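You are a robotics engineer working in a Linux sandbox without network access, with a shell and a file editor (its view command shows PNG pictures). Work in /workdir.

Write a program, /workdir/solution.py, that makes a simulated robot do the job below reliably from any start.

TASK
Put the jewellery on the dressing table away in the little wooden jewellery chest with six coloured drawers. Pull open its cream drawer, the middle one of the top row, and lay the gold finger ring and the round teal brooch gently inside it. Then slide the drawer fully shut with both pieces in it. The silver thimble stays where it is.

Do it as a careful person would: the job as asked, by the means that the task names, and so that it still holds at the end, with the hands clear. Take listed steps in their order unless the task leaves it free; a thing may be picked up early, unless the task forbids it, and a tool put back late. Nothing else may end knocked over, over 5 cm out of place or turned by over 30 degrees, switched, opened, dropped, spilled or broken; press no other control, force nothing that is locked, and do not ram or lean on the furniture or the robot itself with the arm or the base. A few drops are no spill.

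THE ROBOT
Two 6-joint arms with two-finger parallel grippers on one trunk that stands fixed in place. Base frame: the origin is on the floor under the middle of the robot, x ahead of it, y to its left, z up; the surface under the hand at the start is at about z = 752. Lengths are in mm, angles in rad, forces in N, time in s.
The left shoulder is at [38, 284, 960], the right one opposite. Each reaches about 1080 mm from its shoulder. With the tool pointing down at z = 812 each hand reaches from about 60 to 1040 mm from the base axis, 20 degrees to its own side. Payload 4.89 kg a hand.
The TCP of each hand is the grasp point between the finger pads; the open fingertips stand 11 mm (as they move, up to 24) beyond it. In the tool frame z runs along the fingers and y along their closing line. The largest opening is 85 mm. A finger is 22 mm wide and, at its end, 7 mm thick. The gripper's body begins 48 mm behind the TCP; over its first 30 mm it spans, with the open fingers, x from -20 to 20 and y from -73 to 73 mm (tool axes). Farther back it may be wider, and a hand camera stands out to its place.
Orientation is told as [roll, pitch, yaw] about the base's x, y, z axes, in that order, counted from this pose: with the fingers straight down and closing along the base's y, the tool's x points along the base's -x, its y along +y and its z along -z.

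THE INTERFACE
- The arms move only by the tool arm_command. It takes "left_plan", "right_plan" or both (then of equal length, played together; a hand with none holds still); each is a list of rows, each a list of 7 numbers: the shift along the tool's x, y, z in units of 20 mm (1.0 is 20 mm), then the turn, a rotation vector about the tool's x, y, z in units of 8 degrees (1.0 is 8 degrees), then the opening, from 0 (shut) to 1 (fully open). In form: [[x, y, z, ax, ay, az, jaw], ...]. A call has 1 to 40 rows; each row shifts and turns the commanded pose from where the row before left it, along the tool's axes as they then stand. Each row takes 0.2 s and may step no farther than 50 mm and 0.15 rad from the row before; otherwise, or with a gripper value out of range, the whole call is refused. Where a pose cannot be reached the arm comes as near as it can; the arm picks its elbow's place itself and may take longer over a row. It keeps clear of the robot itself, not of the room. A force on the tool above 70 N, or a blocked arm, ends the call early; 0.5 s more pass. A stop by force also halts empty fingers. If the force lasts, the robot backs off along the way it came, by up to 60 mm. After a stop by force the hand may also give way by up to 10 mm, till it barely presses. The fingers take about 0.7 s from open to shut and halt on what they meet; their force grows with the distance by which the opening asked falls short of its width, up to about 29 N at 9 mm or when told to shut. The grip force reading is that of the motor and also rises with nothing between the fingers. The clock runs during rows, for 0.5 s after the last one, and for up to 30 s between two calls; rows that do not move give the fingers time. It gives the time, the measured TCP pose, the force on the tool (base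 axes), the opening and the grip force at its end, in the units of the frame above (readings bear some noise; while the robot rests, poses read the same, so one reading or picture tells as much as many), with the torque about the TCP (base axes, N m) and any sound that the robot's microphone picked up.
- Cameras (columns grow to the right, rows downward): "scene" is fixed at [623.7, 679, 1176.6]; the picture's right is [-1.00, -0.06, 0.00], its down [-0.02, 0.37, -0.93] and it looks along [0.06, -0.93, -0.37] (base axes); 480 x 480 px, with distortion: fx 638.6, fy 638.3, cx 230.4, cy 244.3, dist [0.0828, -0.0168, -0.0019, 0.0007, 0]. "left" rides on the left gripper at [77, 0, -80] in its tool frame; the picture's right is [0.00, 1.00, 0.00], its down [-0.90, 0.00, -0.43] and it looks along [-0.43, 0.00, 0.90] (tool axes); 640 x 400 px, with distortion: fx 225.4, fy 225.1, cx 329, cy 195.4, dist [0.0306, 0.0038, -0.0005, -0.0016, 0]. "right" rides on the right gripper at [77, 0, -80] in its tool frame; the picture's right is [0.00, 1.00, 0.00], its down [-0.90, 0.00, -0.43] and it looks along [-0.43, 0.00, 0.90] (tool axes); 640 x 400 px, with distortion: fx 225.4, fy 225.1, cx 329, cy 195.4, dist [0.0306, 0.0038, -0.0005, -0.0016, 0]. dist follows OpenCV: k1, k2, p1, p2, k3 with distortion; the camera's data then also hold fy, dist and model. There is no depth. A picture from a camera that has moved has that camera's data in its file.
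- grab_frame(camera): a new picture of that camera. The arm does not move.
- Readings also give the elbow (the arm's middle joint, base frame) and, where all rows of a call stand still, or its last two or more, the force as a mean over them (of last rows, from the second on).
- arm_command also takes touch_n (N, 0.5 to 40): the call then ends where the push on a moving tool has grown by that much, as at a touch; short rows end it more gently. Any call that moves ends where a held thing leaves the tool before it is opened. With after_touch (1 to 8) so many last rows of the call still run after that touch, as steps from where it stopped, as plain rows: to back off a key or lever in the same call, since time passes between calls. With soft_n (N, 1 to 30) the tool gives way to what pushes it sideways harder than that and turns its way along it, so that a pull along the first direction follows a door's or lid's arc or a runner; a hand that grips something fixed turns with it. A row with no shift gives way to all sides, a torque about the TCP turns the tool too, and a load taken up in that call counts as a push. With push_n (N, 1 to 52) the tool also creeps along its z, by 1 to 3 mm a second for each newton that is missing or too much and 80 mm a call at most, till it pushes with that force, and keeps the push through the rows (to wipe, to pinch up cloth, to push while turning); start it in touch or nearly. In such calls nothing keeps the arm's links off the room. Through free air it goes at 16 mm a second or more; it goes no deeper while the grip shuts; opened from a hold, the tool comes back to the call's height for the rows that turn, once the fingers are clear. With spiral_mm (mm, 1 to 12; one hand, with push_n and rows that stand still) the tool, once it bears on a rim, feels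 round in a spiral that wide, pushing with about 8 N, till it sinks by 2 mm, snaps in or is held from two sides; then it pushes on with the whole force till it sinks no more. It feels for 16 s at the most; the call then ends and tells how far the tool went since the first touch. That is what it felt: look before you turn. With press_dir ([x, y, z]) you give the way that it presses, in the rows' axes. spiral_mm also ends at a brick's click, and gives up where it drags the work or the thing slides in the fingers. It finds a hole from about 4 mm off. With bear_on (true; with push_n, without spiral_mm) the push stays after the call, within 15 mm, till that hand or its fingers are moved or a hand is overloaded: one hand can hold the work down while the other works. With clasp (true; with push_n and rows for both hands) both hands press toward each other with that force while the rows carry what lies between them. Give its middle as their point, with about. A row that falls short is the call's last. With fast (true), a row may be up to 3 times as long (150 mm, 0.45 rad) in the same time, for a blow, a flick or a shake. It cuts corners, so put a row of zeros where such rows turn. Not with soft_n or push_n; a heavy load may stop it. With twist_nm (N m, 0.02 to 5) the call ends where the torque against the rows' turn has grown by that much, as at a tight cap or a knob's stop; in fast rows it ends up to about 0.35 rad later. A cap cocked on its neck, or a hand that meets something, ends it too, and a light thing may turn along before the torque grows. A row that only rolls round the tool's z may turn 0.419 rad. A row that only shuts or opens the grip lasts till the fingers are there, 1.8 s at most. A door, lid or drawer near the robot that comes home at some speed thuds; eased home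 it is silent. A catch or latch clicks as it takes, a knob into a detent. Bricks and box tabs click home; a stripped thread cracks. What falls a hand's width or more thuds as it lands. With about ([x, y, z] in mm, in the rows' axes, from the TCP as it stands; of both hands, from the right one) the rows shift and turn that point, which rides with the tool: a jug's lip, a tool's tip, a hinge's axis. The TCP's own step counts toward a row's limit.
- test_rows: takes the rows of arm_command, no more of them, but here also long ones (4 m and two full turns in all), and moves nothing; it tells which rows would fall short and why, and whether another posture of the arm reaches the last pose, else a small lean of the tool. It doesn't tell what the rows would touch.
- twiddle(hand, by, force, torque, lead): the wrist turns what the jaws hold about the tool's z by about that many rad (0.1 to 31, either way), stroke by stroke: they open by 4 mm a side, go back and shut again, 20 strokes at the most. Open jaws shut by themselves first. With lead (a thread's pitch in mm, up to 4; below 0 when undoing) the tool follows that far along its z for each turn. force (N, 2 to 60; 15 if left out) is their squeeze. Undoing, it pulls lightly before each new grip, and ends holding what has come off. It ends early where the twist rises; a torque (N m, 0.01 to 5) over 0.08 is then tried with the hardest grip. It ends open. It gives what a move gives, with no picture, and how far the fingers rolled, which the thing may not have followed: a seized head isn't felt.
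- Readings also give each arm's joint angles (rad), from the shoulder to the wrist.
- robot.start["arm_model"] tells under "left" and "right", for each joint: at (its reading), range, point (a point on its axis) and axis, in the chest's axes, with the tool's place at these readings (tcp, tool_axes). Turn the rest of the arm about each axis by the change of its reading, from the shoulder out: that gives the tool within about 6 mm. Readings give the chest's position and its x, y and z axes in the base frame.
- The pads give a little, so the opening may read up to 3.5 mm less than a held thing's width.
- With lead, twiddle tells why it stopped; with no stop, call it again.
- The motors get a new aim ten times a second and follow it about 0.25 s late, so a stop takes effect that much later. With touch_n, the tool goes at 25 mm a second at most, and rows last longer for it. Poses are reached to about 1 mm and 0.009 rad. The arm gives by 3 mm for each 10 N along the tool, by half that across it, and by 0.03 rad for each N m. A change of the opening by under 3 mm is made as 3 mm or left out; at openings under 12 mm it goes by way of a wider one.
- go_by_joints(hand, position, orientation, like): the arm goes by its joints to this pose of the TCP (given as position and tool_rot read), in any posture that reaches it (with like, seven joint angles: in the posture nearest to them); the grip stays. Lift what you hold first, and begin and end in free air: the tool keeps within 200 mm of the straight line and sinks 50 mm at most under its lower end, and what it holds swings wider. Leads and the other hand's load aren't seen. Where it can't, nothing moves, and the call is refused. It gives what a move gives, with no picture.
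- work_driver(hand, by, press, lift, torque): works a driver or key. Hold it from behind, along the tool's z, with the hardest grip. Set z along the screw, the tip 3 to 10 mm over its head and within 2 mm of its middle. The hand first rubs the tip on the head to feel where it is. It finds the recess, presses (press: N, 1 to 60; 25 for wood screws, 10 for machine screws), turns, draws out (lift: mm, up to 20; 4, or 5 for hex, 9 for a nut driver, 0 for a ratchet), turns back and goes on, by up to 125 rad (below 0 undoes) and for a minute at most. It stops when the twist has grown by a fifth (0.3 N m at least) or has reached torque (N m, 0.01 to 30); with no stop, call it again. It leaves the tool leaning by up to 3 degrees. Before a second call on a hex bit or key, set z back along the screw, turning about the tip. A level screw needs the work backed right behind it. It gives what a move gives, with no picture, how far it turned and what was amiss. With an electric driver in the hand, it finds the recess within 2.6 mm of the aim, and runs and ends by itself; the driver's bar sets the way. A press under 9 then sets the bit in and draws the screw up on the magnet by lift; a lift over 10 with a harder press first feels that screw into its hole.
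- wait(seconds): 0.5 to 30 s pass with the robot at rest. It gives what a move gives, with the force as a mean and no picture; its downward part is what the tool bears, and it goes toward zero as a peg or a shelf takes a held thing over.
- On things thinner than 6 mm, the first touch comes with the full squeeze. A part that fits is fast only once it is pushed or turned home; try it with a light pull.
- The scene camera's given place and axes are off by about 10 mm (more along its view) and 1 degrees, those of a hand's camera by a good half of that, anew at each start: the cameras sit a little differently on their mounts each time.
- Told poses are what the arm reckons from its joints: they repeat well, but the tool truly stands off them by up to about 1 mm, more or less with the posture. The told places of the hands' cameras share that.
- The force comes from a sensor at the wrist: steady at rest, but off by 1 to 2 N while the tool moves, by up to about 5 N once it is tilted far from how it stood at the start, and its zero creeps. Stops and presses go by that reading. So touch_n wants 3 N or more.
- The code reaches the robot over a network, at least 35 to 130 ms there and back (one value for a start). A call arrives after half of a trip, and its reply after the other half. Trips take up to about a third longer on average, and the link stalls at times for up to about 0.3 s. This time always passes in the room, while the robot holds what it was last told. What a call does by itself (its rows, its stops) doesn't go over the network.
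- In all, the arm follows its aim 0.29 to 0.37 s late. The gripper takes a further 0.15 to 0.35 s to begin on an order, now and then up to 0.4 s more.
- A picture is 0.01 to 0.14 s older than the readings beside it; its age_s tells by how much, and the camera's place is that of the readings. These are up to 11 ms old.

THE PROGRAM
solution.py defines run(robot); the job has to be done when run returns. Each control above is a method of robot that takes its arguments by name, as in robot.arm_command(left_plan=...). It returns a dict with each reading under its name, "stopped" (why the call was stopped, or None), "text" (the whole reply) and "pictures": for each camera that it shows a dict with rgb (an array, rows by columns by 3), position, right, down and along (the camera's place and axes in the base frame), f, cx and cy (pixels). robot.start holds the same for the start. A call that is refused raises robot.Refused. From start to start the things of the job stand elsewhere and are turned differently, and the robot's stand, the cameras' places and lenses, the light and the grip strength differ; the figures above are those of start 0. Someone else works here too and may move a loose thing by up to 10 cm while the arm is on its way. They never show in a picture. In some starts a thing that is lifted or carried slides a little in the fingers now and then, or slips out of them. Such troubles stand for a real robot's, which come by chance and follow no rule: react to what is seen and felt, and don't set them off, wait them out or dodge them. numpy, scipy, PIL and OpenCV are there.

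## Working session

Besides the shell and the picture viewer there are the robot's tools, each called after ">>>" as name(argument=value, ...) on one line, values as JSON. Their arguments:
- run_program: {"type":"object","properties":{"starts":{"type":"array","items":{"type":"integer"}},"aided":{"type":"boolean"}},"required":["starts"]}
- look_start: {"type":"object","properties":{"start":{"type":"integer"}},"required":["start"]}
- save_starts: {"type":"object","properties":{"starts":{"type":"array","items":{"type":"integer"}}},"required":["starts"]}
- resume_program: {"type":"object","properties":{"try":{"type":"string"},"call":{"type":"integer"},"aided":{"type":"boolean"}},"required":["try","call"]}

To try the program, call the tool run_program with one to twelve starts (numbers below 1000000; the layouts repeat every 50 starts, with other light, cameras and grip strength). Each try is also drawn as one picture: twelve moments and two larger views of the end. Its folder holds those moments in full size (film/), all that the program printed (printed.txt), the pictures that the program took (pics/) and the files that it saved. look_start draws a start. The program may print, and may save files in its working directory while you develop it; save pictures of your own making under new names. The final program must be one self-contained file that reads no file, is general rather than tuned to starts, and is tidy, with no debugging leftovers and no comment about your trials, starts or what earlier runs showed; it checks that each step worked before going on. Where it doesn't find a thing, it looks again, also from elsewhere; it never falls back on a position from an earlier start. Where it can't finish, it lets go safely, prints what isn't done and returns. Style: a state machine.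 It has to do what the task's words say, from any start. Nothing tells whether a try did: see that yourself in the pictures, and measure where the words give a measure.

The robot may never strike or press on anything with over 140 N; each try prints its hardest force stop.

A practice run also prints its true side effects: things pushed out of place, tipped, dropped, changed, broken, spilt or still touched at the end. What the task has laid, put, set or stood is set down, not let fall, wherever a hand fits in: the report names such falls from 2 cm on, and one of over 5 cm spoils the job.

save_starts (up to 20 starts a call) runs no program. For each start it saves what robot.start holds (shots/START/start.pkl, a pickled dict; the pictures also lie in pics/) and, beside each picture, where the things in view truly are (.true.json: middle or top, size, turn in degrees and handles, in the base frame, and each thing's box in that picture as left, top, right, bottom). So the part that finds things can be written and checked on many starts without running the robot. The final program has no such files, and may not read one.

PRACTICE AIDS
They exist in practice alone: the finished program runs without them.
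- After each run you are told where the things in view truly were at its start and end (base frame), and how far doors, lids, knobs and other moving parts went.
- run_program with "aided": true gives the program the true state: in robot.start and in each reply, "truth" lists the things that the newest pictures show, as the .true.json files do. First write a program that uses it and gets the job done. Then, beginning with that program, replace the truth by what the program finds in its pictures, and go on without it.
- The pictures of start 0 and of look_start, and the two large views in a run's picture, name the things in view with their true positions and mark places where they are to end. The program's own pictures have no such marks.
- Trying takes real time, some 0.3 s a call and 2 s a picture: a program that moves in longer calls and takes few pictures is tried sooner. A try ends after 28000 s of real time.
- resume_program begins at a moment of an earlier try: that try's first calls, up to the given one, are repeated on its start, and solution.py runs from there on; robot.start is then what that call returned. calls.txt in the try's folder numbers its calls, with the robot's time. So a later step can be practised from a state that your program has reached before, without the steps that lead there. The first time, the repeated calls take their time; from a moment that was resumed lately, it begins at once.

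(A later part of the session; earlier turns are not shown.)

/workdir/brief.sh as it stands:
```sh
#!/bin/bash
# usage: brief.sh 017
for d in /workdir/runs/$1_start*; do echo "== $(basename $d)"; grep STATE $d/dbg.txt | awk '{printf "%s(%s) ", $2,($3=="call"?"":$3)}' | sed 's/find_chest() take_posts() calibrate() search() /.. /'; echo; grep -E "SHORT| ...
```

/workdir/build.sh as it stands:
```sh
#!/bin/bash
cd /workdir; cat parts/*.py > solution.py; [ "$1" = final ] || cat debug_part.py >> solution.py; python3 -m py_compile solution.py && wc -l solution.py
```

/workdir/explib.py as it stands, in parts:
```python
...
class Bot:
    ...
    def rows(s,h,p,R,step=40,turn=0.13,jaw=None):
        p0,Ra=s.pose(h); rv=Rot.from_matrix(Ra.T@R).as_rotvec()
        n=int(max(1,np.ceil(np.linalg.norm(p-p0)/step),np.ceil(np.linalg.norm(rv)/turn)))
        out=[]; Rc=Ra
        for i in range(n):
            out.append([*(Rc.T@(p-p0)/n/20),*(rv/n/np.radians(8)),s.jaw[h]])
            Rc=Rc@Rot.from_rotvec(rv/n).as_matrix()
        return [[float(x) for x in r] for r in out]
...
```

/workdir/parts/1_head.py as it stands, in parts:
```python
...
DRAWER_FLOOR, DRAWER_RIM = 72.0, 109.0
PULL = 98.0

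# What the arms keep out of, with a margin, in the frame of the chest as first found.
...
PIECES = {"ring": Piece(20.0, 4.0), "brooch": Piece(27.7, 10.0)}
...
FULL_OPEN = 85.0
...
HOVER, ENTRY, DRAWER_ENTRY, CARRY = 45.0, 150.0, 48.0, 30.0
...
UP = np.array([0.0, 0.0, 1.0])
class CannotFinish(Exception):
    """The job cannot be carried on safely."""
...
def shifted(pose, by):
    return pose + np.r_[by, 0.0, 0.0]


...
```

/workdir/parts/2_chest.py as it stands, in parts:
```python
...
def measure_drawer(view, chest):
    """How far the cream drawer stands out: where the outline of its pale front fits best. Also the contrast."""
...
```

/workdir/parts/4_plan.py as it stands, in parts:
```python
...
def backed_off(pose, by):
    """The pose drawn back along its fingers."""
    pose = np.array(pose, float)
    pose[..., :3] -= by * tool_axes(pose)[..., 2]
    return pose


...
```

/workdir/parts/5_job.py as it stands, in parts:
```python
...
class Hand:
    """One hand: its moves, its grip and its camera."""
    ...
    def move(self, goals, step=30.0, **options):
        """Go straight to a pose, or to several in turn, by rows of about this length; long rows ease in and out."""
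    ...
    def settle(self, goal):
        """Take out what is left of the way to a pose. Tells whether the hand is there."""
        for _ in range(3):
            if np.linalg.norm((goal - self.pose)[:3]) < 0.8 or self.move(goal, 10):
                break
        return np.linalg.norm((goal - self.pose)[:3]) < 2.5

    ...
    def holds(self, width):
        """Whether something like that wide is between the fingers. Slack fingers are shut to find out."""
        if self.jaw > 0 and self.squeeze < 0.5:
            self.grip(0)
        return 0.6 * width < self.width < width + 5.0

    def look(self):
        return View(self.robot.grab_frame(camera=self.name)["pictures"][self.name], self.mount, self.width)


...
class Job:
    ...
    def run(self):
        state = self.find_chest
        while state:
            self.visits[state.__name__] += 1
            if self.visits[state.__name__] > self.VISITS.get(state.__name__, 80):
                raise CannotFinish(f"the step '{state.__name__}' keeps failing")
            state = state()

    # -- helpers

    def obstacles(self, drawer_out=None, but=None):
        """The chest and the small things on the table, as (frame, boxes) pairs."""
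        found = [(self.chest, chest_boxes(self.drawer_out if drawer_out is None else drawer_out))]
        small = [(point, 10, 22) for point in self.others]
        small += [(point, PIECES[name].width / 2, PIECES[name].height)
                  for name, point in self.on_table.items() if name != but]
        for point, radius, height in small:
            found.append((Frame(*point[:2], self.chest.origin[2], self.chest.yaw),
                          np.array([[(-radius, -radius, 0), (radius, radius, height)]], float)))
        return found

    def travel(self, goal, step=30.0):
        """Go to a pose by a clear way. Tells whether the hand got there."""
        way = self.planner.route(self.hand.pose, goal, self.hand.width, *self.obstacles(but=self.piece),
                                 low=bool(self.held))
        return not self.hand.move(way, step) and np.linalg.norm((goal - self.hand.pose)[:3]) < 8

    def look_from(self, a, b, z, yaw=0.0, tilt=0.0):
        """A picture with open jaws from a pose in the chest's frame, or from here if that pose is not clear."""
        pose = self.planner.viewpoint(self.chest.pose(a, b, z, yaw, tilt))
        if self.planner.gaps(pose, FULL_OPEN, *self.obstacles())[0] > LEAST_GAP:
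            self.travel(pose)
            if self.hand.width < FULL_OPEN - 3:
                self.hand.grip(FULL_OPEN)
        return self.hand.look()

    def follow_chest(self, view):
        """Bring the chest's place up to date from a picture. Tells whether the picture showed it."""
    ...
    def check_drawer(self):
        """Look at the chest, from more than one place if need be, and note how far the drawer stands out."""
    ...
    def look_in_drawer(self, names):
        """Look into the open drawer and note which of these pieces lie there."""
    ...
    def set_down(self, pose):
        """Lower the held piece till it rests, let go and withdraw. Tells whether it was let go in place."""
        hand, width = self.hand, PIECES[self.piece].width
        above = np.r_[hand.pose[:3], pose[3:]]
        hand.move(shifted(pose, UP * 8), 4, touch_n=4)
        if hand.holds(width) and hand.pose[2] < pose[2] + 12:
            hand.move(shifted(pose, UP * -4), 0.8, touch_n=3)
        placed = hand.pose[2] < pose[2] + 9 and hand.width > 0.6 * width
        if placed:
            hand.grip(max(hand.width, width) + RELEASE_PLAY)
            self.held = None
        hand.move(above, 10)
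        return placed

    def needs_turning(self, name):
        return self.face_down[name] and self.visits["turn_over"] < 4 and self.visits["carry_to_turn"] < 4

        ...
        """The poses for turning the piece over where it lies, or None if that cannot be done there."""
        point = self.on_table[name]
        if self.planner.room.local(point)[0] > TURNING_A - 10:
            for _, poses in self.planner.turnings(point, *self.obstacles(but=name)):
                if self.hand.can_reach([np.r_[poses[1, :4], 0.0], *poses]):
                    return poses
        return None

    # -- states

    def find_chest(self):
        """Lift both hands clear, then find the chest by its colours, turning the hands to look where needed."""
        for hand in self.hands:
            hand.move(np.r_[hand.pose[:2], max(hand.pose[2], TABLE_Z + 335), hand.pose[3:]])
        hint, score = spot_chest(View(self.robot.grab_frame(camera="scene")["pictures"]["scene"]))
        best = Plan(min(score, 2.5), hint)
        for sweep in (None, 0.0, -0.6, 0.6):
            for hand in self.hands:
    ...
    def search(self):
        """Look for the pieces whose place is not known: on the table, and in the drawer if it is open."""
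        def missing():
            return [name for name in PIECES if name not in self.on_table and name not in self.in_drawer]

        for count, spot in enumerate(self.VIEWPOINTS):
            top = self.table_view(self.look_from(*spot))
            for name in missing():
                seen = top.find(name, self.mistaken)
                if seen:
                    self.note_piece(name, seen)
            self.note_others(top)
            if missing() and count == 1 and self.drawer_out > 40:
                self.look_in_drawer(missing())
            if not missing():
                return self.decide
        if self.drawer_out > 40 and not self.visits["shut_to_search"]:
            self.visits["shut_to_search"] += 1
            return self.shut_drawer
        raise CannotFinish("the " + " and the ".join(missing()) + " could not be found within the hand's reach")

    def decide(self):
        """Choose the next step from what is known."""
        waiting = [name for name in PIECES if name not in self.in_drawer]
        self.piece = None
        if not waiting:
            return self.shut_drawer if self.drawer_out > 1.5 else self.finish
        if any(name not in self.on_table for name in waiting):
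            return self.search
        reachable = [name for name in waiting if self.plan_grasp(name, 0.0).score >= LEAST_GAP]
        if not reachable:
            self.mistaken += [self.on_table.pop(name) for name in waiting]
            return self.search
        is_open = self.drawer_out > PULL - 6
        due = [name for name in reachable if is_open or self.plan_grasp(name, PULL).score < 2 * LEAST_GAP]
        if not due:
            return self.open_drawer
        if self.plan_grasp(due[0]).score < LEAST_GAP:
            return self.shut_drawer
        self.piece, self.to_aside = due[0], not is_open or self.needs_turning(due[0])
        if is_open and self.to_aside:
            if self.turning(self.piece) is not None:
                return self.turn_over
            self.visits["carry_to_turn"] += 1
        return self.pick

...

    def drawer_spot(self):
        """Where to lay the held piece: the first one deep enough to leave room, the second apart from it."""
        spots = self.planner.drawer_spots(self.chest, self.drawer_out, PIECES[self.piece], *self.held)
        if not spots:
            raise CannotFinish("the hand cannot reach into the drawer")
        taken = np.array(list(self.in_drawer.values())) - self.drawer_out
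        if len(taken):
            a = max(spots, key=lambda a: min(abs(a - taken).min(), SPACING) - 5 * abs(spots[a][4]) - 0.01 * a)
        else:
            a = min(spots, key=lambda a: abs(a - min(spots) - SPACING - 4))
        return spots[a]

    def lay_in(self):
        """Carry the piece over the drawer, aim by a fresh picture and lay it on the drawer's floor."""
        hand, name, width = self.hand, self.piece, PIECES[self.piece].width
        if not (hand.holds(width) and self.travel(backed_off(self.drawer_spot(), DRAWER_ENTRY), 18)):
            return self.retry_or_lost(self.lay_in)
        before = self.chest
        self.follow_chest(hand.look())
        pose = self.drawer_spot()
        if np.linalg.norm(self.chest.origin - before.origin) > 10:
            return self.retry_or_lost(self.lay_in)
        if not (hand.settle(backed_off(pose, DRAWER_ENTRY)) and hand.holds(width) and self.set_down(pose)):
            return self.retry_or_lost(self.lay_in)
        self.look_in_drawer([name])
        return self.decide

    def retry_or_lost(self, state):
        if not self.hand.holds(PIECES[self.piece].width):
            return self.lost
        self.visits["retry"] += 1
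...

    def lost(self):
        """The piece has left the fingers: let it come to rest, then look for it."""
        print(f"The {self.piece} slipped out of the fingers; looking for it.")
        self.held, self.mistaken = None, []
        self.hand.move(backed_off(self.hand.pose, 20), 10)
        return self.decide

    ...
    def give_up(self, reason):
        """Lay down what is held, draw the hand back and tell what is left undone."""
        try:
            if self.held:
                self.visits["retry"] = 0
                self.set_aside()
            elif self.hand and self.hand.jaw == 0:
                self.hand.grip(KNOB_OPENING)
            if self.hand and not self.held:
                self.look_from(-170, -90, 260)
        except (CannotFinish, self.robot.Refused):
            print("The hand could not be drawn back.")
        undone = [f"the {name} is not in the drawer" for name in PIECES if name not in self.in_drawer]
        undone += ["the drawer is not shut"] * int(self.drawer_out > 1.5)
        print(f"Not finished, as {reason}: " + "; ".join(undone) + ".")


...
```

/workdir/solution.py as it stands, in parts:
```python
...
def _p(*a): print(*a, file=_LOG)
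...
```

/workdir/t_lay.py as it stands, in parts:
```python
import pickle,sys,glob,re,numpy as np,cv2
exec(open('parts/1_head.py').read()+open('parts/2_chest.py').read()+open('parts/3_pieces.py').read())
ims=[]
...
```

View /workdir/m.png

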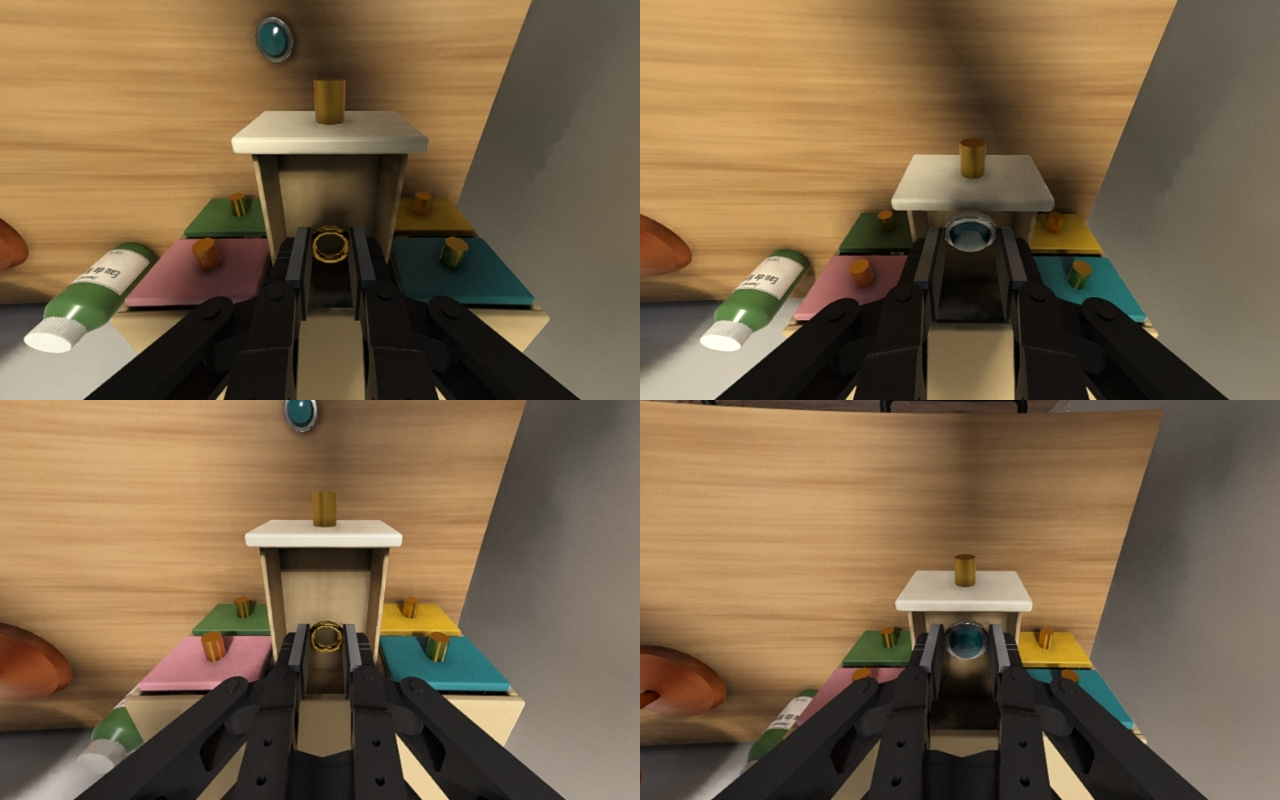

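```bash
cd /workdir && for d in runs/0[12][1367]_start*; do grep "  drawer" $d/dbg.txt | tail -1; done | sort | awk '{printf "%s%s ",$2,$3}'; echo; python3 - <<'EOF'
p='parts/5_job.py'; s=open(p).read()
def rep(a,b):
    global s
    assert s.count(a)==1,(s.count(a),a)
    s=s.replace(a,b)
rep('''    # -- helpers

''','''    # -- helpers

    def may_try(self, what, times):
        """Count an attempt, and tell whether it is within the number allowed."""
        self.visits[what] += 1
        return self.visits[what] <= times

''')
rep('''            self.visits[state.__name__] += 1
            if self.visits[state.__name__] > self.VISITS.get(state.__name__, 80):
''','''            if not self.may_try(state.__name__, self.VISITS.get(state.__name__, 80)):
''')
rep('''        """A picture with open jaws from a pose in the chest's frame, or from here if that pose is not clear."""''',
    '''        """A picture from a pose in the chest's frame, or from here if that is not clear. Empty jaws are opened."""''')
rep("            if self.hand.width < FULL_OPEN - 3:\n","            if self.hand.width < FULL_OPEN - 3 and not self.held:\n")
rep('''        if hand.holds(width) and hand.pose[2] < pose[2] + 12:
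            hand.move(shifted(pose, UP * -4), 0.8, touch_n=3)
        placed = hand.pose[2] < pose[2] + 9 and hand.width > 0.6 * width
        if placed:
''','''        touched = (hand.holds(width) and hand.pose[2] < pose[2] + 12
                   and hand.move(shifted(pose, UP * -9), 0.8, touch_n=3))
        placed = touched and hand.pose[2] < pose[2] + 9
        if placed:
''')
rep('''        if self.drawer_out > 40 and not self.visits["shut_to_search"]:
            self.visits["shut_to_search"] += 1
            return self.shut_drawer
''','''        if self.drawer_out > 40 and self.may_try("looking under the drawer", 1):
            return self.shut_drawer
        if self.mistaken and self.may_try("a second look at doubtful places", 1):
            self.mistaken = []
            return self.search
''')
rep('''self.visits["turn_over"] < 4 and self.visits["carry_to_turn"] < 4''','''self.visits["turn_over"] < 4 and self.visits["making room to turn"] < 4''')
rep('''self.visits["carry_to_turn"] += 1''','''self.visits["making room to turn"] += 1''')
a=s.index('    def lay_in(self):'); b=s.index('    def lost(self):')
s=s[:a]+'''    def lay_in(self):
        """Carry the piece over the drawer, aim by a fresh picture and lay it on the drawer's floor."""
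        hand, name, width = self.hand, self.piece, PIECES[self.piece].width
        if not self.carry_over_drawer():
            return self.retry_or_lost(self.lay_in)
        if not self.drawer_is_as_known(hand.look()):
            self.check_drawer()
            if self.drawer_out <= PULL - 6:
                return self.set_aside
            if not self.carry_over_drawer():
                return self.retry_or_lost(self.lay_in)
        pose = self.drawer_spot()
        if not (hand.settle(backed_off(pose, DRAWER_ENTRY)) and hand.holds(width) and self.set_down(pose)):
            return self.retry_or_lost(self.lay_in)
        self.look_in_drawer([name])
        return self.decide

'''+s[b:]
a=s.index('    def drawer_spot(self):'); b=s.index('    def lay_in(self):')
spot=s[a:b]; s=s[:a]+s[b:]
rep('''    # -- states
''',spot+'''    def carry_over_drawer(self):
        return (self.hand.holds(PIECES[self.piece].width)
                and self.travel(backed_off(self.drawer_spot(), DRAWER_ENTRY), 18))

    def drawer_is_as_known(self, view):
        """Bring the chest's place up to date, and tell whether the picture shows the drawer where it was."""
        before = self.chest
        self.follow_chest(view)
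        out, contrast = measure_drawer(view, self.chest)
        return (contrast > 0.25 and abs(out - self.drawer_out) < 4
                and np.linalg.norm(self.chest.origin - before.origin) < 8)

    def retry_or_lost(self, state):
        """The state to go on with when a piece could not be set down."""
        if not self.hand.holds(PIECES[self.piece].width):
            return self.lost
        if not self.may_try("setting down again", 5):
            raise CannotFinish(f"the {self.piece} cannot be set down")
        return state

    # -- states
''')
rep('''                self.visits["retry"] = 0
''','''                self.visits["setting down again"] = 0
''')
open(p,'w').write(s)
EOF
./build.sh; sed -n '/def give_up/,/^def run/p' parts/5_job.py
```

```text
[0.0,0.61] [0.0,0.66] [0.0,0.67] [0.0,0.68] [0.0,0.71] [0.0,0.74] [0.0,0.75] [0.0,0.78] [0.0,0.79] [0.5,0.61] [0.5,0.63] [0.5,0.64] [0.5,0.65] [0.5,0.69] [0.5,0.71] [0.5,0.71] [0.5,0.73] [0.5,0.74] [0.5,0.74] [0.5,0.74] [0.5,0.75] [0.5,0.76] [0.5,0.79] [0.5,0.7] [1.0,0.74] 
1275 solution.py
    def give_up(self, reason):
        """Lay down what is held, draw the hand back and tell what is left undone."""
        try:
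            if self.held:
                self.visits["setting down again"] = 0
                self.set_aside()
            elif self.hand and self.hand.jaw == 0:
                self.hand.grip(KNOB_OPENING)
            if self.hand and not self.held:
                self.look_from(-170, -90, 260)
        except (CannotFinish, self.robot.Refused):
            print("The hand could not be drawn back.")
        undone = [f"the {name} is not in the drawer" for name in PIECES if name not in self.in_drawer]
        undone += ["the drawer is not shut"] * int(self.drawer_out > 1.5)
        print(f"Not finished, as {reason}: " + "; ".join(undone) + ".")


def run(robot):grep: runs/011_start2/dbg.txt: No such file or directory
grep: runs/013_start2/dbg.txt: No such file or directory
```

```bash
cd /workdir && python3 - <<'EOF'
p='parts/5_job.py'; s=open(p).read()
s=s.replace('self.drawer_out > 1.5','self.drawer_out > SHUT').replace('self.drawer_out > PULL - 6','self.drawer_out > OPEN').replace('self.drawer_out <= PULL - 6','self.drawer_out <= OPEN')
open(p,'w').write(s)
p='parts/1_head.py'; s=open(p).read()
s=s.replace('PULL = 98.0\n','''PULL = 98.0                 # how far the drawer is pulled out
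SHUT, OPEN = 1.5, 92.0      # how far it stands out at most when shut, and at least when open
''')
open(p,'w').write(s)
EOF
cat > hook_slip.py <<'EOF'

_c0=Hand.command
def _c1(h,rows,**o):
    j=_J['j']; done=_J.setdefault('done',set())
    if j.held and _J['s']=='lay_in' and len(rows)>10 and not o and j.piece not in done:
        done.add(j.piece); rng=np.random.default_rng(int(abs(j.robot.start['left_position'][0])*10)+len(done))
        k=int(len(rows)*rng.choice([0.3,0.6,0.75,0.85,1.0])); _p('SLIP',k,len(rows))
        _c0(h,rows[:k]); jaw=h.jaw; h.jaw+=0.08; _c0(h,[np.zeros(6)]); h.jaw=jaw; _c0(h,[np.zeros(6)])
        return 'the held thing left the tool'
    return _c0(h,rows,**o)
Hand.command=_c1
EOF
./build.sh; cat hook_slip.py >> solution.py
```

```text
1276 solution.py
```

>>> run_program(starts=[27,28,29,1])

```text
start 27: the program ran to its end; ended at 227 s after 134 calls; force stops 0; side effects: none; picture: runs/024_start27/film.png
truly, at the start (base frame, mm): trinket chest cream drawer middle [964.0, -16.0, 839.0], slid to 0.0 (shut 0.0, open 100.0); finger ring middle [734.0, -96.0, 754.0], turned 101.0 degrees; brooch middle [626.0, -8.0, 757.0], turned 49.0 degrees; table mirror glass middle [706.0, -310.0, 932.0], turned to 0.0 degrees (shut 0.0, open 60.0); thimble middle [595.0, -100.0, 762.0], turned -135.0 degrees; table mirror middle [705.0, -310.0, 842.0], turned -150.0 degrees; perfume bottle middle [854.0, -218.0, 802.0], turned -135.0 degrees; dressing table right drawer middle [635.0, -175.0, 650.0], slid to 0.0 (shut 0.0, open 289.0); trinket chest pink drawer middle [904.0, -76.0, 839.0], slid to 0.0 (shut 0.0, open 100.0); trinket chest green drawer middle [904.0, -76.0, 777.0], slid to 0.0 (shut 0.0, open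 100.0)
truly, at the end (base frame, mm): trinket chest cream drawer middle [965.0, -15.0, 839.0], slid to 0.0 (shut 0.0, open 100.0); finger ring middle [970.0, -21.0, 826.0], turned 100.0 degrees; table mirror glass middle [706.0, -310.0, 932.0], turned to 0.0 degrees (shut 0.0, open 60.0); trinket chest pink drawer middle [904.0, -75.0, 839.0], slid to 0.0 (shut 0.0, open 100.0); bedroom light switch middle [754.0, -429.0, 1120.0], turned to 10.0 degrees (shut 0.0, open 10.0); trinket chest green drawer middle [904.0, -75.0, 777.0], slid to 0.0 (shut 0.0, open 100.0); trinket chest teal drawer middle [1025.0, 44.0, 839.0], slid to 0.0 (shut 0.0, open 100.0); trinket chest blue drawer middle [965.0, -15.0, 777.0], slid to 0.0 (shut 0.0, open 100.0); trinket chest middle [985.0, -36.0, 817.0], turned -136.0 degrees; thimble middle [595.0, -100.0, 762.0], turned -135.0 degrees; trinket chest yellow drawer middle [1025.0, 44.0, 777.0], slid to 0.0 (shut 0.0, open 100.0); perfume bottle middle [854.0, -218.0, 802.0], turned -135.0 degrees; dressing table left drawer middle [868.0, 58.0, 650.0], slid to 0.0 (shut 0.0, open 289.0); table mirror middle [705.0, -310.0, 842.0], turned -150.0 degrees
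truly, parts that move: trinket chest cream drawer slides from 0 (shut) to 100 (open) mm: 0 at the start, 0 to 96.7 on the way, 0 at the end; table mirror glass turns from 0 (shut) to 60 (open) degrees: 0 at the start, 0 to 0 on the way, 0 at the end; dressing table right drawer slides from 0 (shut) to 289 (open) mm: 0 at the start, 0 to 0 on the way, 0 at the end; trinket chest pink drawer slides from 0 (shut) to 100 (open) mm: 0 at the start, 0 to 0 on the way, 0 at the end; trinket chest green drawer slides from 0 (shut) to 100 (open) mm: 0 at the start, 0 to 0 on the way, 0 at the end; bedroom light switch turns from 0 (shut) to 10 (open) degrees: 10 at the start, 10 to 10 on the way, 10 at the end; trinket chest teal drawer slides from 0 (shut) to 100 (open) mm: 0 at the start, 0 to 0 on the way, 0 at the end; trinket chest blue drawer slides from 0 (shut) to 100 (open) mm: 0 at the start, 0 to 0 on the way, 0 at the end
The ring slipped out of the fingers; looking for it.
The brooch slipped out of the fingers; looking for it.
Done: the ring and the brooch are in the cream drawer, and it is shut.

start 28: the program ran to its end; ended at 192 s after 151 calls; force stops 0; side effects: none; picture: runs/024_start28/film.png
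truly, at the start (base frame, mm): trinket chest cream drawer middle [887.0, 170.0, 839.0], slid to 0.0 (shut 0.0, open 100.0); finger ring middle [739.0, -157.0, 754.0], turned -41.0 degrees; brooch middle [694.0, -26.0, 757.0], turned 33.0 degrees; table mirror glass middle [918.0, -220.0, 932.0], turned to 0.0 degrees (shut 0.0, open 60.0); thimble middle [685.0, -150.0, 762.0], turned -90.0 degrees; table mirror middle [918.0, -221.0, 842.0], turned -105.0 degrees; right wardrobe door middle [477.0, 660.0, 1140.0], turned to 0.0 degrees (shut 0.0, open 108.0); dressing table right drawer middle [773.0, -175.0, 650.0], slid to 0.0 (shut 0.0, open 289.0); perfume bottle middle [958.0, -50.0, 802.0], turned -90.0 degrees
truly, at the end (base frame, mm): trinket chest cream drawer middle [790.0, 171.0, 839.0], slid to 96.8 (shut 0.0, open 100.0); finger ring middle [739.0, -157.0, 754.0], turned -41.0 degrees; trinket chest cream drawer floor top [798.0, 171.0, 824.0], turned -90.0 degrees; brooch middle [694.0, -26.0, 757.0], turned 33.0 degrees; trinket chest pink drawer middle [886.0, 86.0, 839.0], slid to 0.0 (shut 0.0, open 100.0); trinket chest green drawer middle [886.0, 86.0, 777.0], slid to 0.0 (shut 0.0, open 100.0); trinket chest teal drawer middle [887.0, 255.0, 839.0], slid to 0.0 (shut 0.0, open 100.0); trinket chest blue drawer middle [886.0, 170.0, 777.0], slid to 0.0 (shut 0.0, open 100.0); trinket chest middle [915.0, 170.0, 817.0], turned -90.0 degrees; thimble middle [685.0, -150.0, 762.0], turned -90.0 degrees; trinket chest yellow drawer middle [887.0, 255.0, 777.0], slid to 0.0 (shut 0.0, open 100.0); dressing table left drawer middle [773.0, 155.0, 650.0], slid to 0.0 (shut 0.0, open 289.0); perfume bottle middle [958.0, -50.0, 802.0], turned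 -90.0 degrees; right wardrobe door middle [477.0, 660.0, 1140.0], turned to 0.0 degrees (shut 0.0, open 108.0); table mirror glass middle [918.0, -220.0, 932.0], turned to 0.0 degrees (shut 0.0, open 60.0)
truly, parts that move: trinket chest cream drawer slides from 0 (shut) to 100 (open) mm: 0 at the start, 0 to 96.9 on the way, 96.8 at the end; table mirror glass turns from 0 (shut) to 60 (open) degrees: 0 at the start, 0 to 0 on the way, 0 at the end; right wardrobe door turns from 0 (shut) to 108 (open) degrees: 0 at the start, 0 to 0 on the way, 0 at the end; dressing table right drawer slides from 0 (shut) to 289 (open) mm: 0 at the start, 0 to 0 on the way, 0 at the end; trinket chest pink drawer slides from 0 (shut) to 100 (open) mm: 0 at the start, 0 to 0 on the way, 0 at the end; trinket chest green drawer slides from 0 (shut) to 100 (open) mm: 0 at the start, 0 to 0 on the way, 0 at the end; trinket chest teal drawer slides from 0 (shut) to 100 (open) mm: 0 at the start, 0 to 0 on the way, 0 at the end; trinket chest blue drawer slides from 0 (shut) to 100 (open) mm: 0 at the start, 0 to 0 on the way, 0 at the end
Not finished, as the step 'pick' keeps failing: the ring is not in the drawer; the brooch is not in the drawer; the drawer is not shut.

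start 29: the program ran to its end; ended at 211 s after 134 calls; force stops 0; side effects: brooch was dropped, not set down; ring was dropped, not set down; picture: runs/024_start29/film.png
truly, at the start (base frame, mm): trinket chest cream drawer middle [893.0, 170.0, 839.0], slid to 0.0 (shut 0.0, open 100.0); finger ring middle [758.0, -21.0, 754.0], turned 153.0 degrees; brooch middle [735.0, -118.0, 757.0], turned 154.0 degrees; thimble middle [691.0, -150.0, 762.0], turned -90.0 degrees; table mirror glass middle [918.0, -220.0, 932.0], turned to 0.0 degrees (shut 0.0, open 60.0); right wardrobe door middle [477.0, 660.0, 1140.0], turned to 0.0 degrees (shut 0.0, open 108.0); table mirror middle [918.0, -221.0, 842.0], turned -105.0 degrees
truly, at the end (base frame, mm): trinket chest cream drawer middle [893.0, 170.0, 839.0], slid to 0.0 (shut 0.0, open 100.0); finger ring middle [907.0, 169.0, 826.0], turned -84.0 degrees; brooch middle [875.0, 169.0, 829.0], turned 146.0 degrees; trinket chest pink drawer middle [893.0, 85.0, 839.0], slid to 0.0 (shut 0.0, open 100.0); trinket chest green drawer middle [893.0, 85.0, 777.0], slid to 0.0 (shut 0.0, open 100.0); trinket chest teal drawer middle [893.0, 255.0, 839.0], slid to 0.0 (shut 0.0, open 100.0); trinket chest blue drawer middle [893.0, 170.0, 777.0], slid to 0.0 (shut 0.0, open 100.0); trinket chest middle [921.0, 170.0, 817.0], turned -90.0 degrees; thimble middle [691.0, -150.0, 762.0], turned -90.0 degrees; trinket chest yellow drawer middle [893.0, 255.0, 777.0], slid to 0.0 (shut 0.0, open 100.0); perfume bottle middle [958.0, -50.0, 802.0], turned -90.0 degrees; dressing table left drawer middle [773.0, 155.0, 650.0], slid to 0.0 (shut 0.0, open 289.0); table mirror glass middle [918.0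, -220.0, 932.0], turned to 0.0 degrees (shut 0.0, open 60.0); right wardrobe door middle [477.0, 660.0, 1140.0], turned to 0.0 degrees (shut 0.0, open 108.0)
truly, parts that move: trinket chest cream drawer slides from 0 (shut) to 100 (open) mm: 0 at the start, 0 to 98.9 on the way, 0 at the end; table mirror glass turns from 0 (shut) to 60 (open) degrees: 0 at the start, 0 to 0 on the way, 0 at the end; right wardrobe door turns from 0 (shut) to 108 (open) degrees: 0 at the start, 0 to 0 on the way, 0 at the end; trinket chest pink drawer slides from 0 (shut) to 100 (open) mm: 0 at the start, 0 to 0 on the way, 0 at the end; trinket chest green drawer slides from 0 (shut) to 100 (open) mm: 0 at the start, 0 to 0 on the way, 0 at the end; trinket chest teal drawer slides from 0 (shut) to 100 (open) mm: 0 at the start, 0 to 0 on the way, 0 at the end; trinket chest blue drawer slides from 0 (shut) to 100 (open) mm: 0 at the start, 0 to 0 on the way, 0 at the end; trinket chest yellow drawer slides from 0 (shut) to 100 (open) mm: 0 at the start, 0 to 0 on the way, 0 at the end
The ring slipped out of the fingers; looking for it.
The brooch slipped out of the fingers; looking for it.
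Done: the ring and the brooch are in the cream drawer, and it is shut.

start 1: the program ran to its end; ended at 215 s after 127 calls; force stops 0; side effects: ring was dropped, not set down; brooch was dropped, not set down; picture: runs/024_start1/film.png
truly, at the start (base frame, mm): trinket chest cream drawer middle [853.0, -24.0, 839.0], slid to 0.0 (shut 0.0, open 100.0); finger ring middle [702.0, 37.0, 754.0], turned 71.0 degrees; trinket chest cream drawer floor top [858.0, -30.0, 824.0], turned -135.0 degrees; brooch middle [460.0, -35.0, 757.0], turned 170.0 degrees; table mirror glass middle [564.0, -310.0, 932.0], turned to 0.0 degrees (shut 0.0, open 60.0); bedroom light switch middle [612.0, -429.0, 1120.0], turned to 10.0 degrees (shut 0.0, open 10.0); perfume bottle middle [713.0, -218.0, 802.0], turned -135.0 degrees; table mirror middle [564.0, -310.0, 842.0], turned -150.0 degrees; trinket chest pink drawer middle [793.0, -84.0, 839.0], slid to 0.0 (shut 0.0, open 100.0); thimble middle [484.0, -107.0, 762.0], turned -135.0 degrees; trinket chest green drawer middle [793.0, -84.0, 777.0], slid to 0.0 (shut 0.0, open 100.0); trinket chest middle [873.0, -44.0, 817.0], turned -135.0 degrees; trinket chest teal drawer middle [912.0, 36.0, 839.0], slid to 0.0 (shut 0.0, open 100.0); dressing table right drawer middle [493.0, -175.0, 650.0], slid to 0.0 (shut 0.0, open 289.0); dressing table left drawer middle [727.0, 58.0, 650.0], slid to 0.0 (shut 0.0, open 289.0); trinket chest blue drawer middle [853.0, -24.0, 777.0], slid to 0.0 (shut 0.0, open 100.0)
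truly, at the end (base frame, mm): trinket chest cream drawer middle [852.0, -24.0, 839.0], slid to 0.0 (shut 0.0, open 100.0); finger ring middle [859.0, -32.0, 826.0], turned 135.0 degrees; bedroom light switch middle [612.0, -429.0, 1120.0], turned to 10.0 degrees (shut 0.0, open 10.0); table mirror glass middle [564.0, -310.0, 932.0], turned to 0.0 degrees (shut 0.0, open 60.0); trinket chest pink drawer middle [792.0, -84.0, 839.0], slid to 0.0 (shut 0.0, open 100.0); trinket chest green drawer middle [792.0, -84.0, 777.0], slid to 0.0 (shut 0.0, open 100.0); trinket chest teal drawer middle [912.0, 36.0, 839.0], slid to 0.0 (shut 0.0, open 100.0); trinket chest blue drawer middle [852.0, -24.0, 777.0], slid to 0.0 (shut 0.0, open 100.0); trinket chest middle [872.0, -44.0, 817.0], turned -135.0 degrees; thimble middle [484.0, -107.0, 762.0], turned -135.0 degrees; table mirror middle [564.0, -310.0, 842.0], turned -150.0 degrees; perfume bottle middle [713.0, -218.0, 802.0], turned -135.0 degrees; trinket chest yellow drawer middle [912.0, 36.0, 777.0], slid to 0.0 (shut 0.0, open 100.0); dressing table left drawer middle [727.0, 58.0, 650.0], slid to 0.0 (shut 0.0, open 289.0)
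truly, parts that move: trinket chest cream drawer slides from 0 (shut) to 100 (open) mm: 0 at the start, 0 to 97.3 on the way, 0 at the end; table mirror glass turns from 0 (shut) to 60 (open) degrees: 0 at the start, 0 to 0 on the way, 0 at the end; bedroom light switch turns from 0 (shut) to 10 (open) degrees: 10 at the start, 10 to 10 on the way, 10 at the end; trinket chest pink drawer slides from 0 (shut) to 100 (open) mm: 0 at the start, 0 to 0 on the way, 0 at the end; trinket chest green drawer slides from 0 (shut) to 100 (open) mm: 0 at the start, 0 to 0 on the way, 0 at the end; trinket chest teal drawer slides from 0 (shut) to 100 (open) mm: 0 at the start, 0 to 0 on the way, 0 at the end; dressing table right drawer slides from 0 (shut) to 289 (open) mm: 0 at the start, 0 to 0 on the way, 0 at the end; dressing table left drawer slides from 0 (shut) to 289 (open) mm: 0 at the start, 0 to 0 on the way, 0 at the end
The ring slipped out of the fingers; looking for it.
The brooch slipped out of the fingers; looking for it.
Done: the ring and the brooch are in the cream drawer, and it is shut.
```

```bash
cd /workdir; ./brief.sh 024; sed -n '/STATE search/,/STATE open/p' runs/024_start28/dbg.txt | cut -c1-150;  sed -n '/STATE pick/,$p' runs/024_start28/dbg.txt | head -28 | cut -c1-150
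```

```text
== 024_start1
.. open_drawer() pick(ring) lay_in(ring) lost(ring) search() pick(ring) lay_in(ring) pick(brooch) lay_in(brooch) lost(brooch) search() pick(brooch) lay_in(brooch) shut_drawer() finish() 
   mv l 76.9 1  [-111.0, -56.0, 162.9, 17.4, 19.0] F [0.4, 0.6, -0.9] w 28.8 g 0.0   heard: thud
   mv l 138.8 1  [-222.2, -284.1, 23.7, -0.1, -0.0] F [-0.2, -0.6, 0.5] w 35.2 g 2.1  STOP stopped in row 1 (left hand): the held thing left the tool; the commanded pose is now the measured one
   mv l 147.8 1  [-147.3, -141.8, 175.0, -0.1, -0.0] F [-0.7, -0.4, 0.0] w 33.6 g 0.0   heard: thud
== 024_start27
.. open_drawer() pick(ring) lay_in(ring) lost(ring) search() pick(brooch) lay_in(brooch) lost(brooch) search() turn_over(brooch) search() pick(brooch) lay_in(brooch) shut_drawer() finish() 
   mv l 107.0 1  [-141.2, -128.9, 175.4, 0.2, 1.1] F [0.2, -0.8, -0.2] w 33.5 g 0.0   heard: thud
== 024_start28
.. open_drawer() pick(ring) pick(ring) pick(ring) pick(ring) pick(ring) pick(ring) pick(ring) pick(ring) pick(ring) pick(ring) pick(ring) pick(ring) pick(ring) pick(ring) pick(ring) pick(ring) 
== 024_start29
.. open_drawer() pick(ring) lay_in(ring) lost(ring) search() pick(ring) lay_in(ring) pick(brooch) pick(brooch) lay_in(brooch) lost(brooch) search() pick(brooch) lay_in(brooch) shut_drawer() finish() 
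   mv r 67.2 1  [-64.9, -91.5, 144.5, -0.3, 7.3] F [-0.4, -0.9, -0.2] w 28.8 g 0.2   heard: thud
   mv r 138.3 1  [-112.0, -338.3, 175.4, -0.3, 0.3] F [0.1, 0.2, -0.1] w 33.6 g 0.0   heard: thud
STATE search  call 13
   mv r 20.4 10  [-119.5, -110.3, 175.0, -0.3, -0.1] F [0.2, 0.5, 0.0] w 85.3 g 0.1  
  look 5
  find ring 0.187 [737.2, -156.0, 750.6] [-95.9, -327.1, 2.0]
  find brooch 0.999 [692.1, -25.0, 750.6] [-142.5, -196.7, 2.0]
  small [[683.0, -150.0], [690.0, -22.0]]
STATE open_drawer  call 15
STATE pick ring call 28
   mv r 45.9 1  [-56.5, -2.1, 184.7, 1.7, 13.7] F [0.7, 0.2, -0.2] w 35.7 g 0.0  
   mv r 48.9 12  [-84.8, -330.3, 67.2, -28.3, 0.2] F [-0.5, 0.7, 0.1] w 35.7 g 0.0  
  look 8
  find ring 0.227 [739.1, -157.1, 750.6] [-82.9, -331.4, 2.0]
  small [[684.0, -149.0]]
   mv r 50.4 3  [-82.9, -330.7, 38.3, -28.8, -0.3] F [0.3, 0.3, 0.3] w 35.7 g 0.1  
   mv r 51.3 1  [-83.3, -331.3, 38.4, -28.3, 0.2] F [-0.3, 0.2, 0.3] w 35.7 g 0.0  
   mv r 52.6 3 {'touch_n': 4} [-82.4, -332.0, 29.5, -28.3, 0.1] F [-0.4, 1.0, 0.2] w 35.7 g 0.1  
   mv r 54.1 10 {'touch_n': 3} [-83.2, -331.1, 26.2, -28.8, 0.1] F [-0.4, 0.3, 1.1] w 35.7 g 0.1  touch
   mv r 56.0 6  [-82.8, -331.5, 71.4, -28.8, -0.4] F [-0.4, 0.4, -0.4] w 35.7 g 0.2  
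STATE pick ring call 36
   mv r 57.3 1  [-82.7, -331.5, 71.2, -28.8, -0.4] F [0.1, 0.2, -0.6] w 35.7 g 0.1  
   mv r 58.2 1  [-82.7, -331.2, 67.4, -28.3, 0.1] F [0.5, 0.2, 0.6] w 35.7 g 0.0  
  look 9
  find ring 0.206 [739.3, -157.4, 750.6] [-82.6, -331.7, 2.0]
  small [[684.0, -149.0]]
   mv r 59.7 3  [-83.1, -332.5, 38.7, -28.3, 0.1] F [0.1, 0.9, 0.2] w 35.7 g 0.1  
   mv r 60.5 1  [-82.4, -331.7, 39.0, -28.8, 0.1] F [-0.2, 0.4, -0.2] w 35.7 g 0.1  
   mv r 61.8 3 {'touch_n': 4} [-83.1, -331.2, 29.1, -28.3, 0.1] F [-0.4, 0.3, 0.7] w 35.7 g 0.0  
   mv r 63.5 10 {'touch_n': 3} [-82.2, -331.7, 26.2, -28.3, 0.1] F [-0.2, 0.1, 0.2] w 35.7 g 0.1  touch
   mv r 65.4 6  [-82.2, -331.4, 71.2, -28.3, 0.1] F [0.0, 0.9, -0.2] w 35.7 g 0.0  
STATE pick ring call 44
   mv r 66.6 1  [-82.2, -331.4, 71.1, -28.3, 0.1] F [0.0, 0.4, 0.1] w 35.7 g 0.1  
   mv r 67.5 1  [-82.3, -331.5, 67.8, -28.8, -0.4] F [-0.3, 0.4, 0.0] w 35.7 g 0.1  
  look 10
  find ring 0.226 [739.2, -157.4, 750.6] [-82.7, -331.8, 2.0]
  small [[684.0, -149.0]]
```

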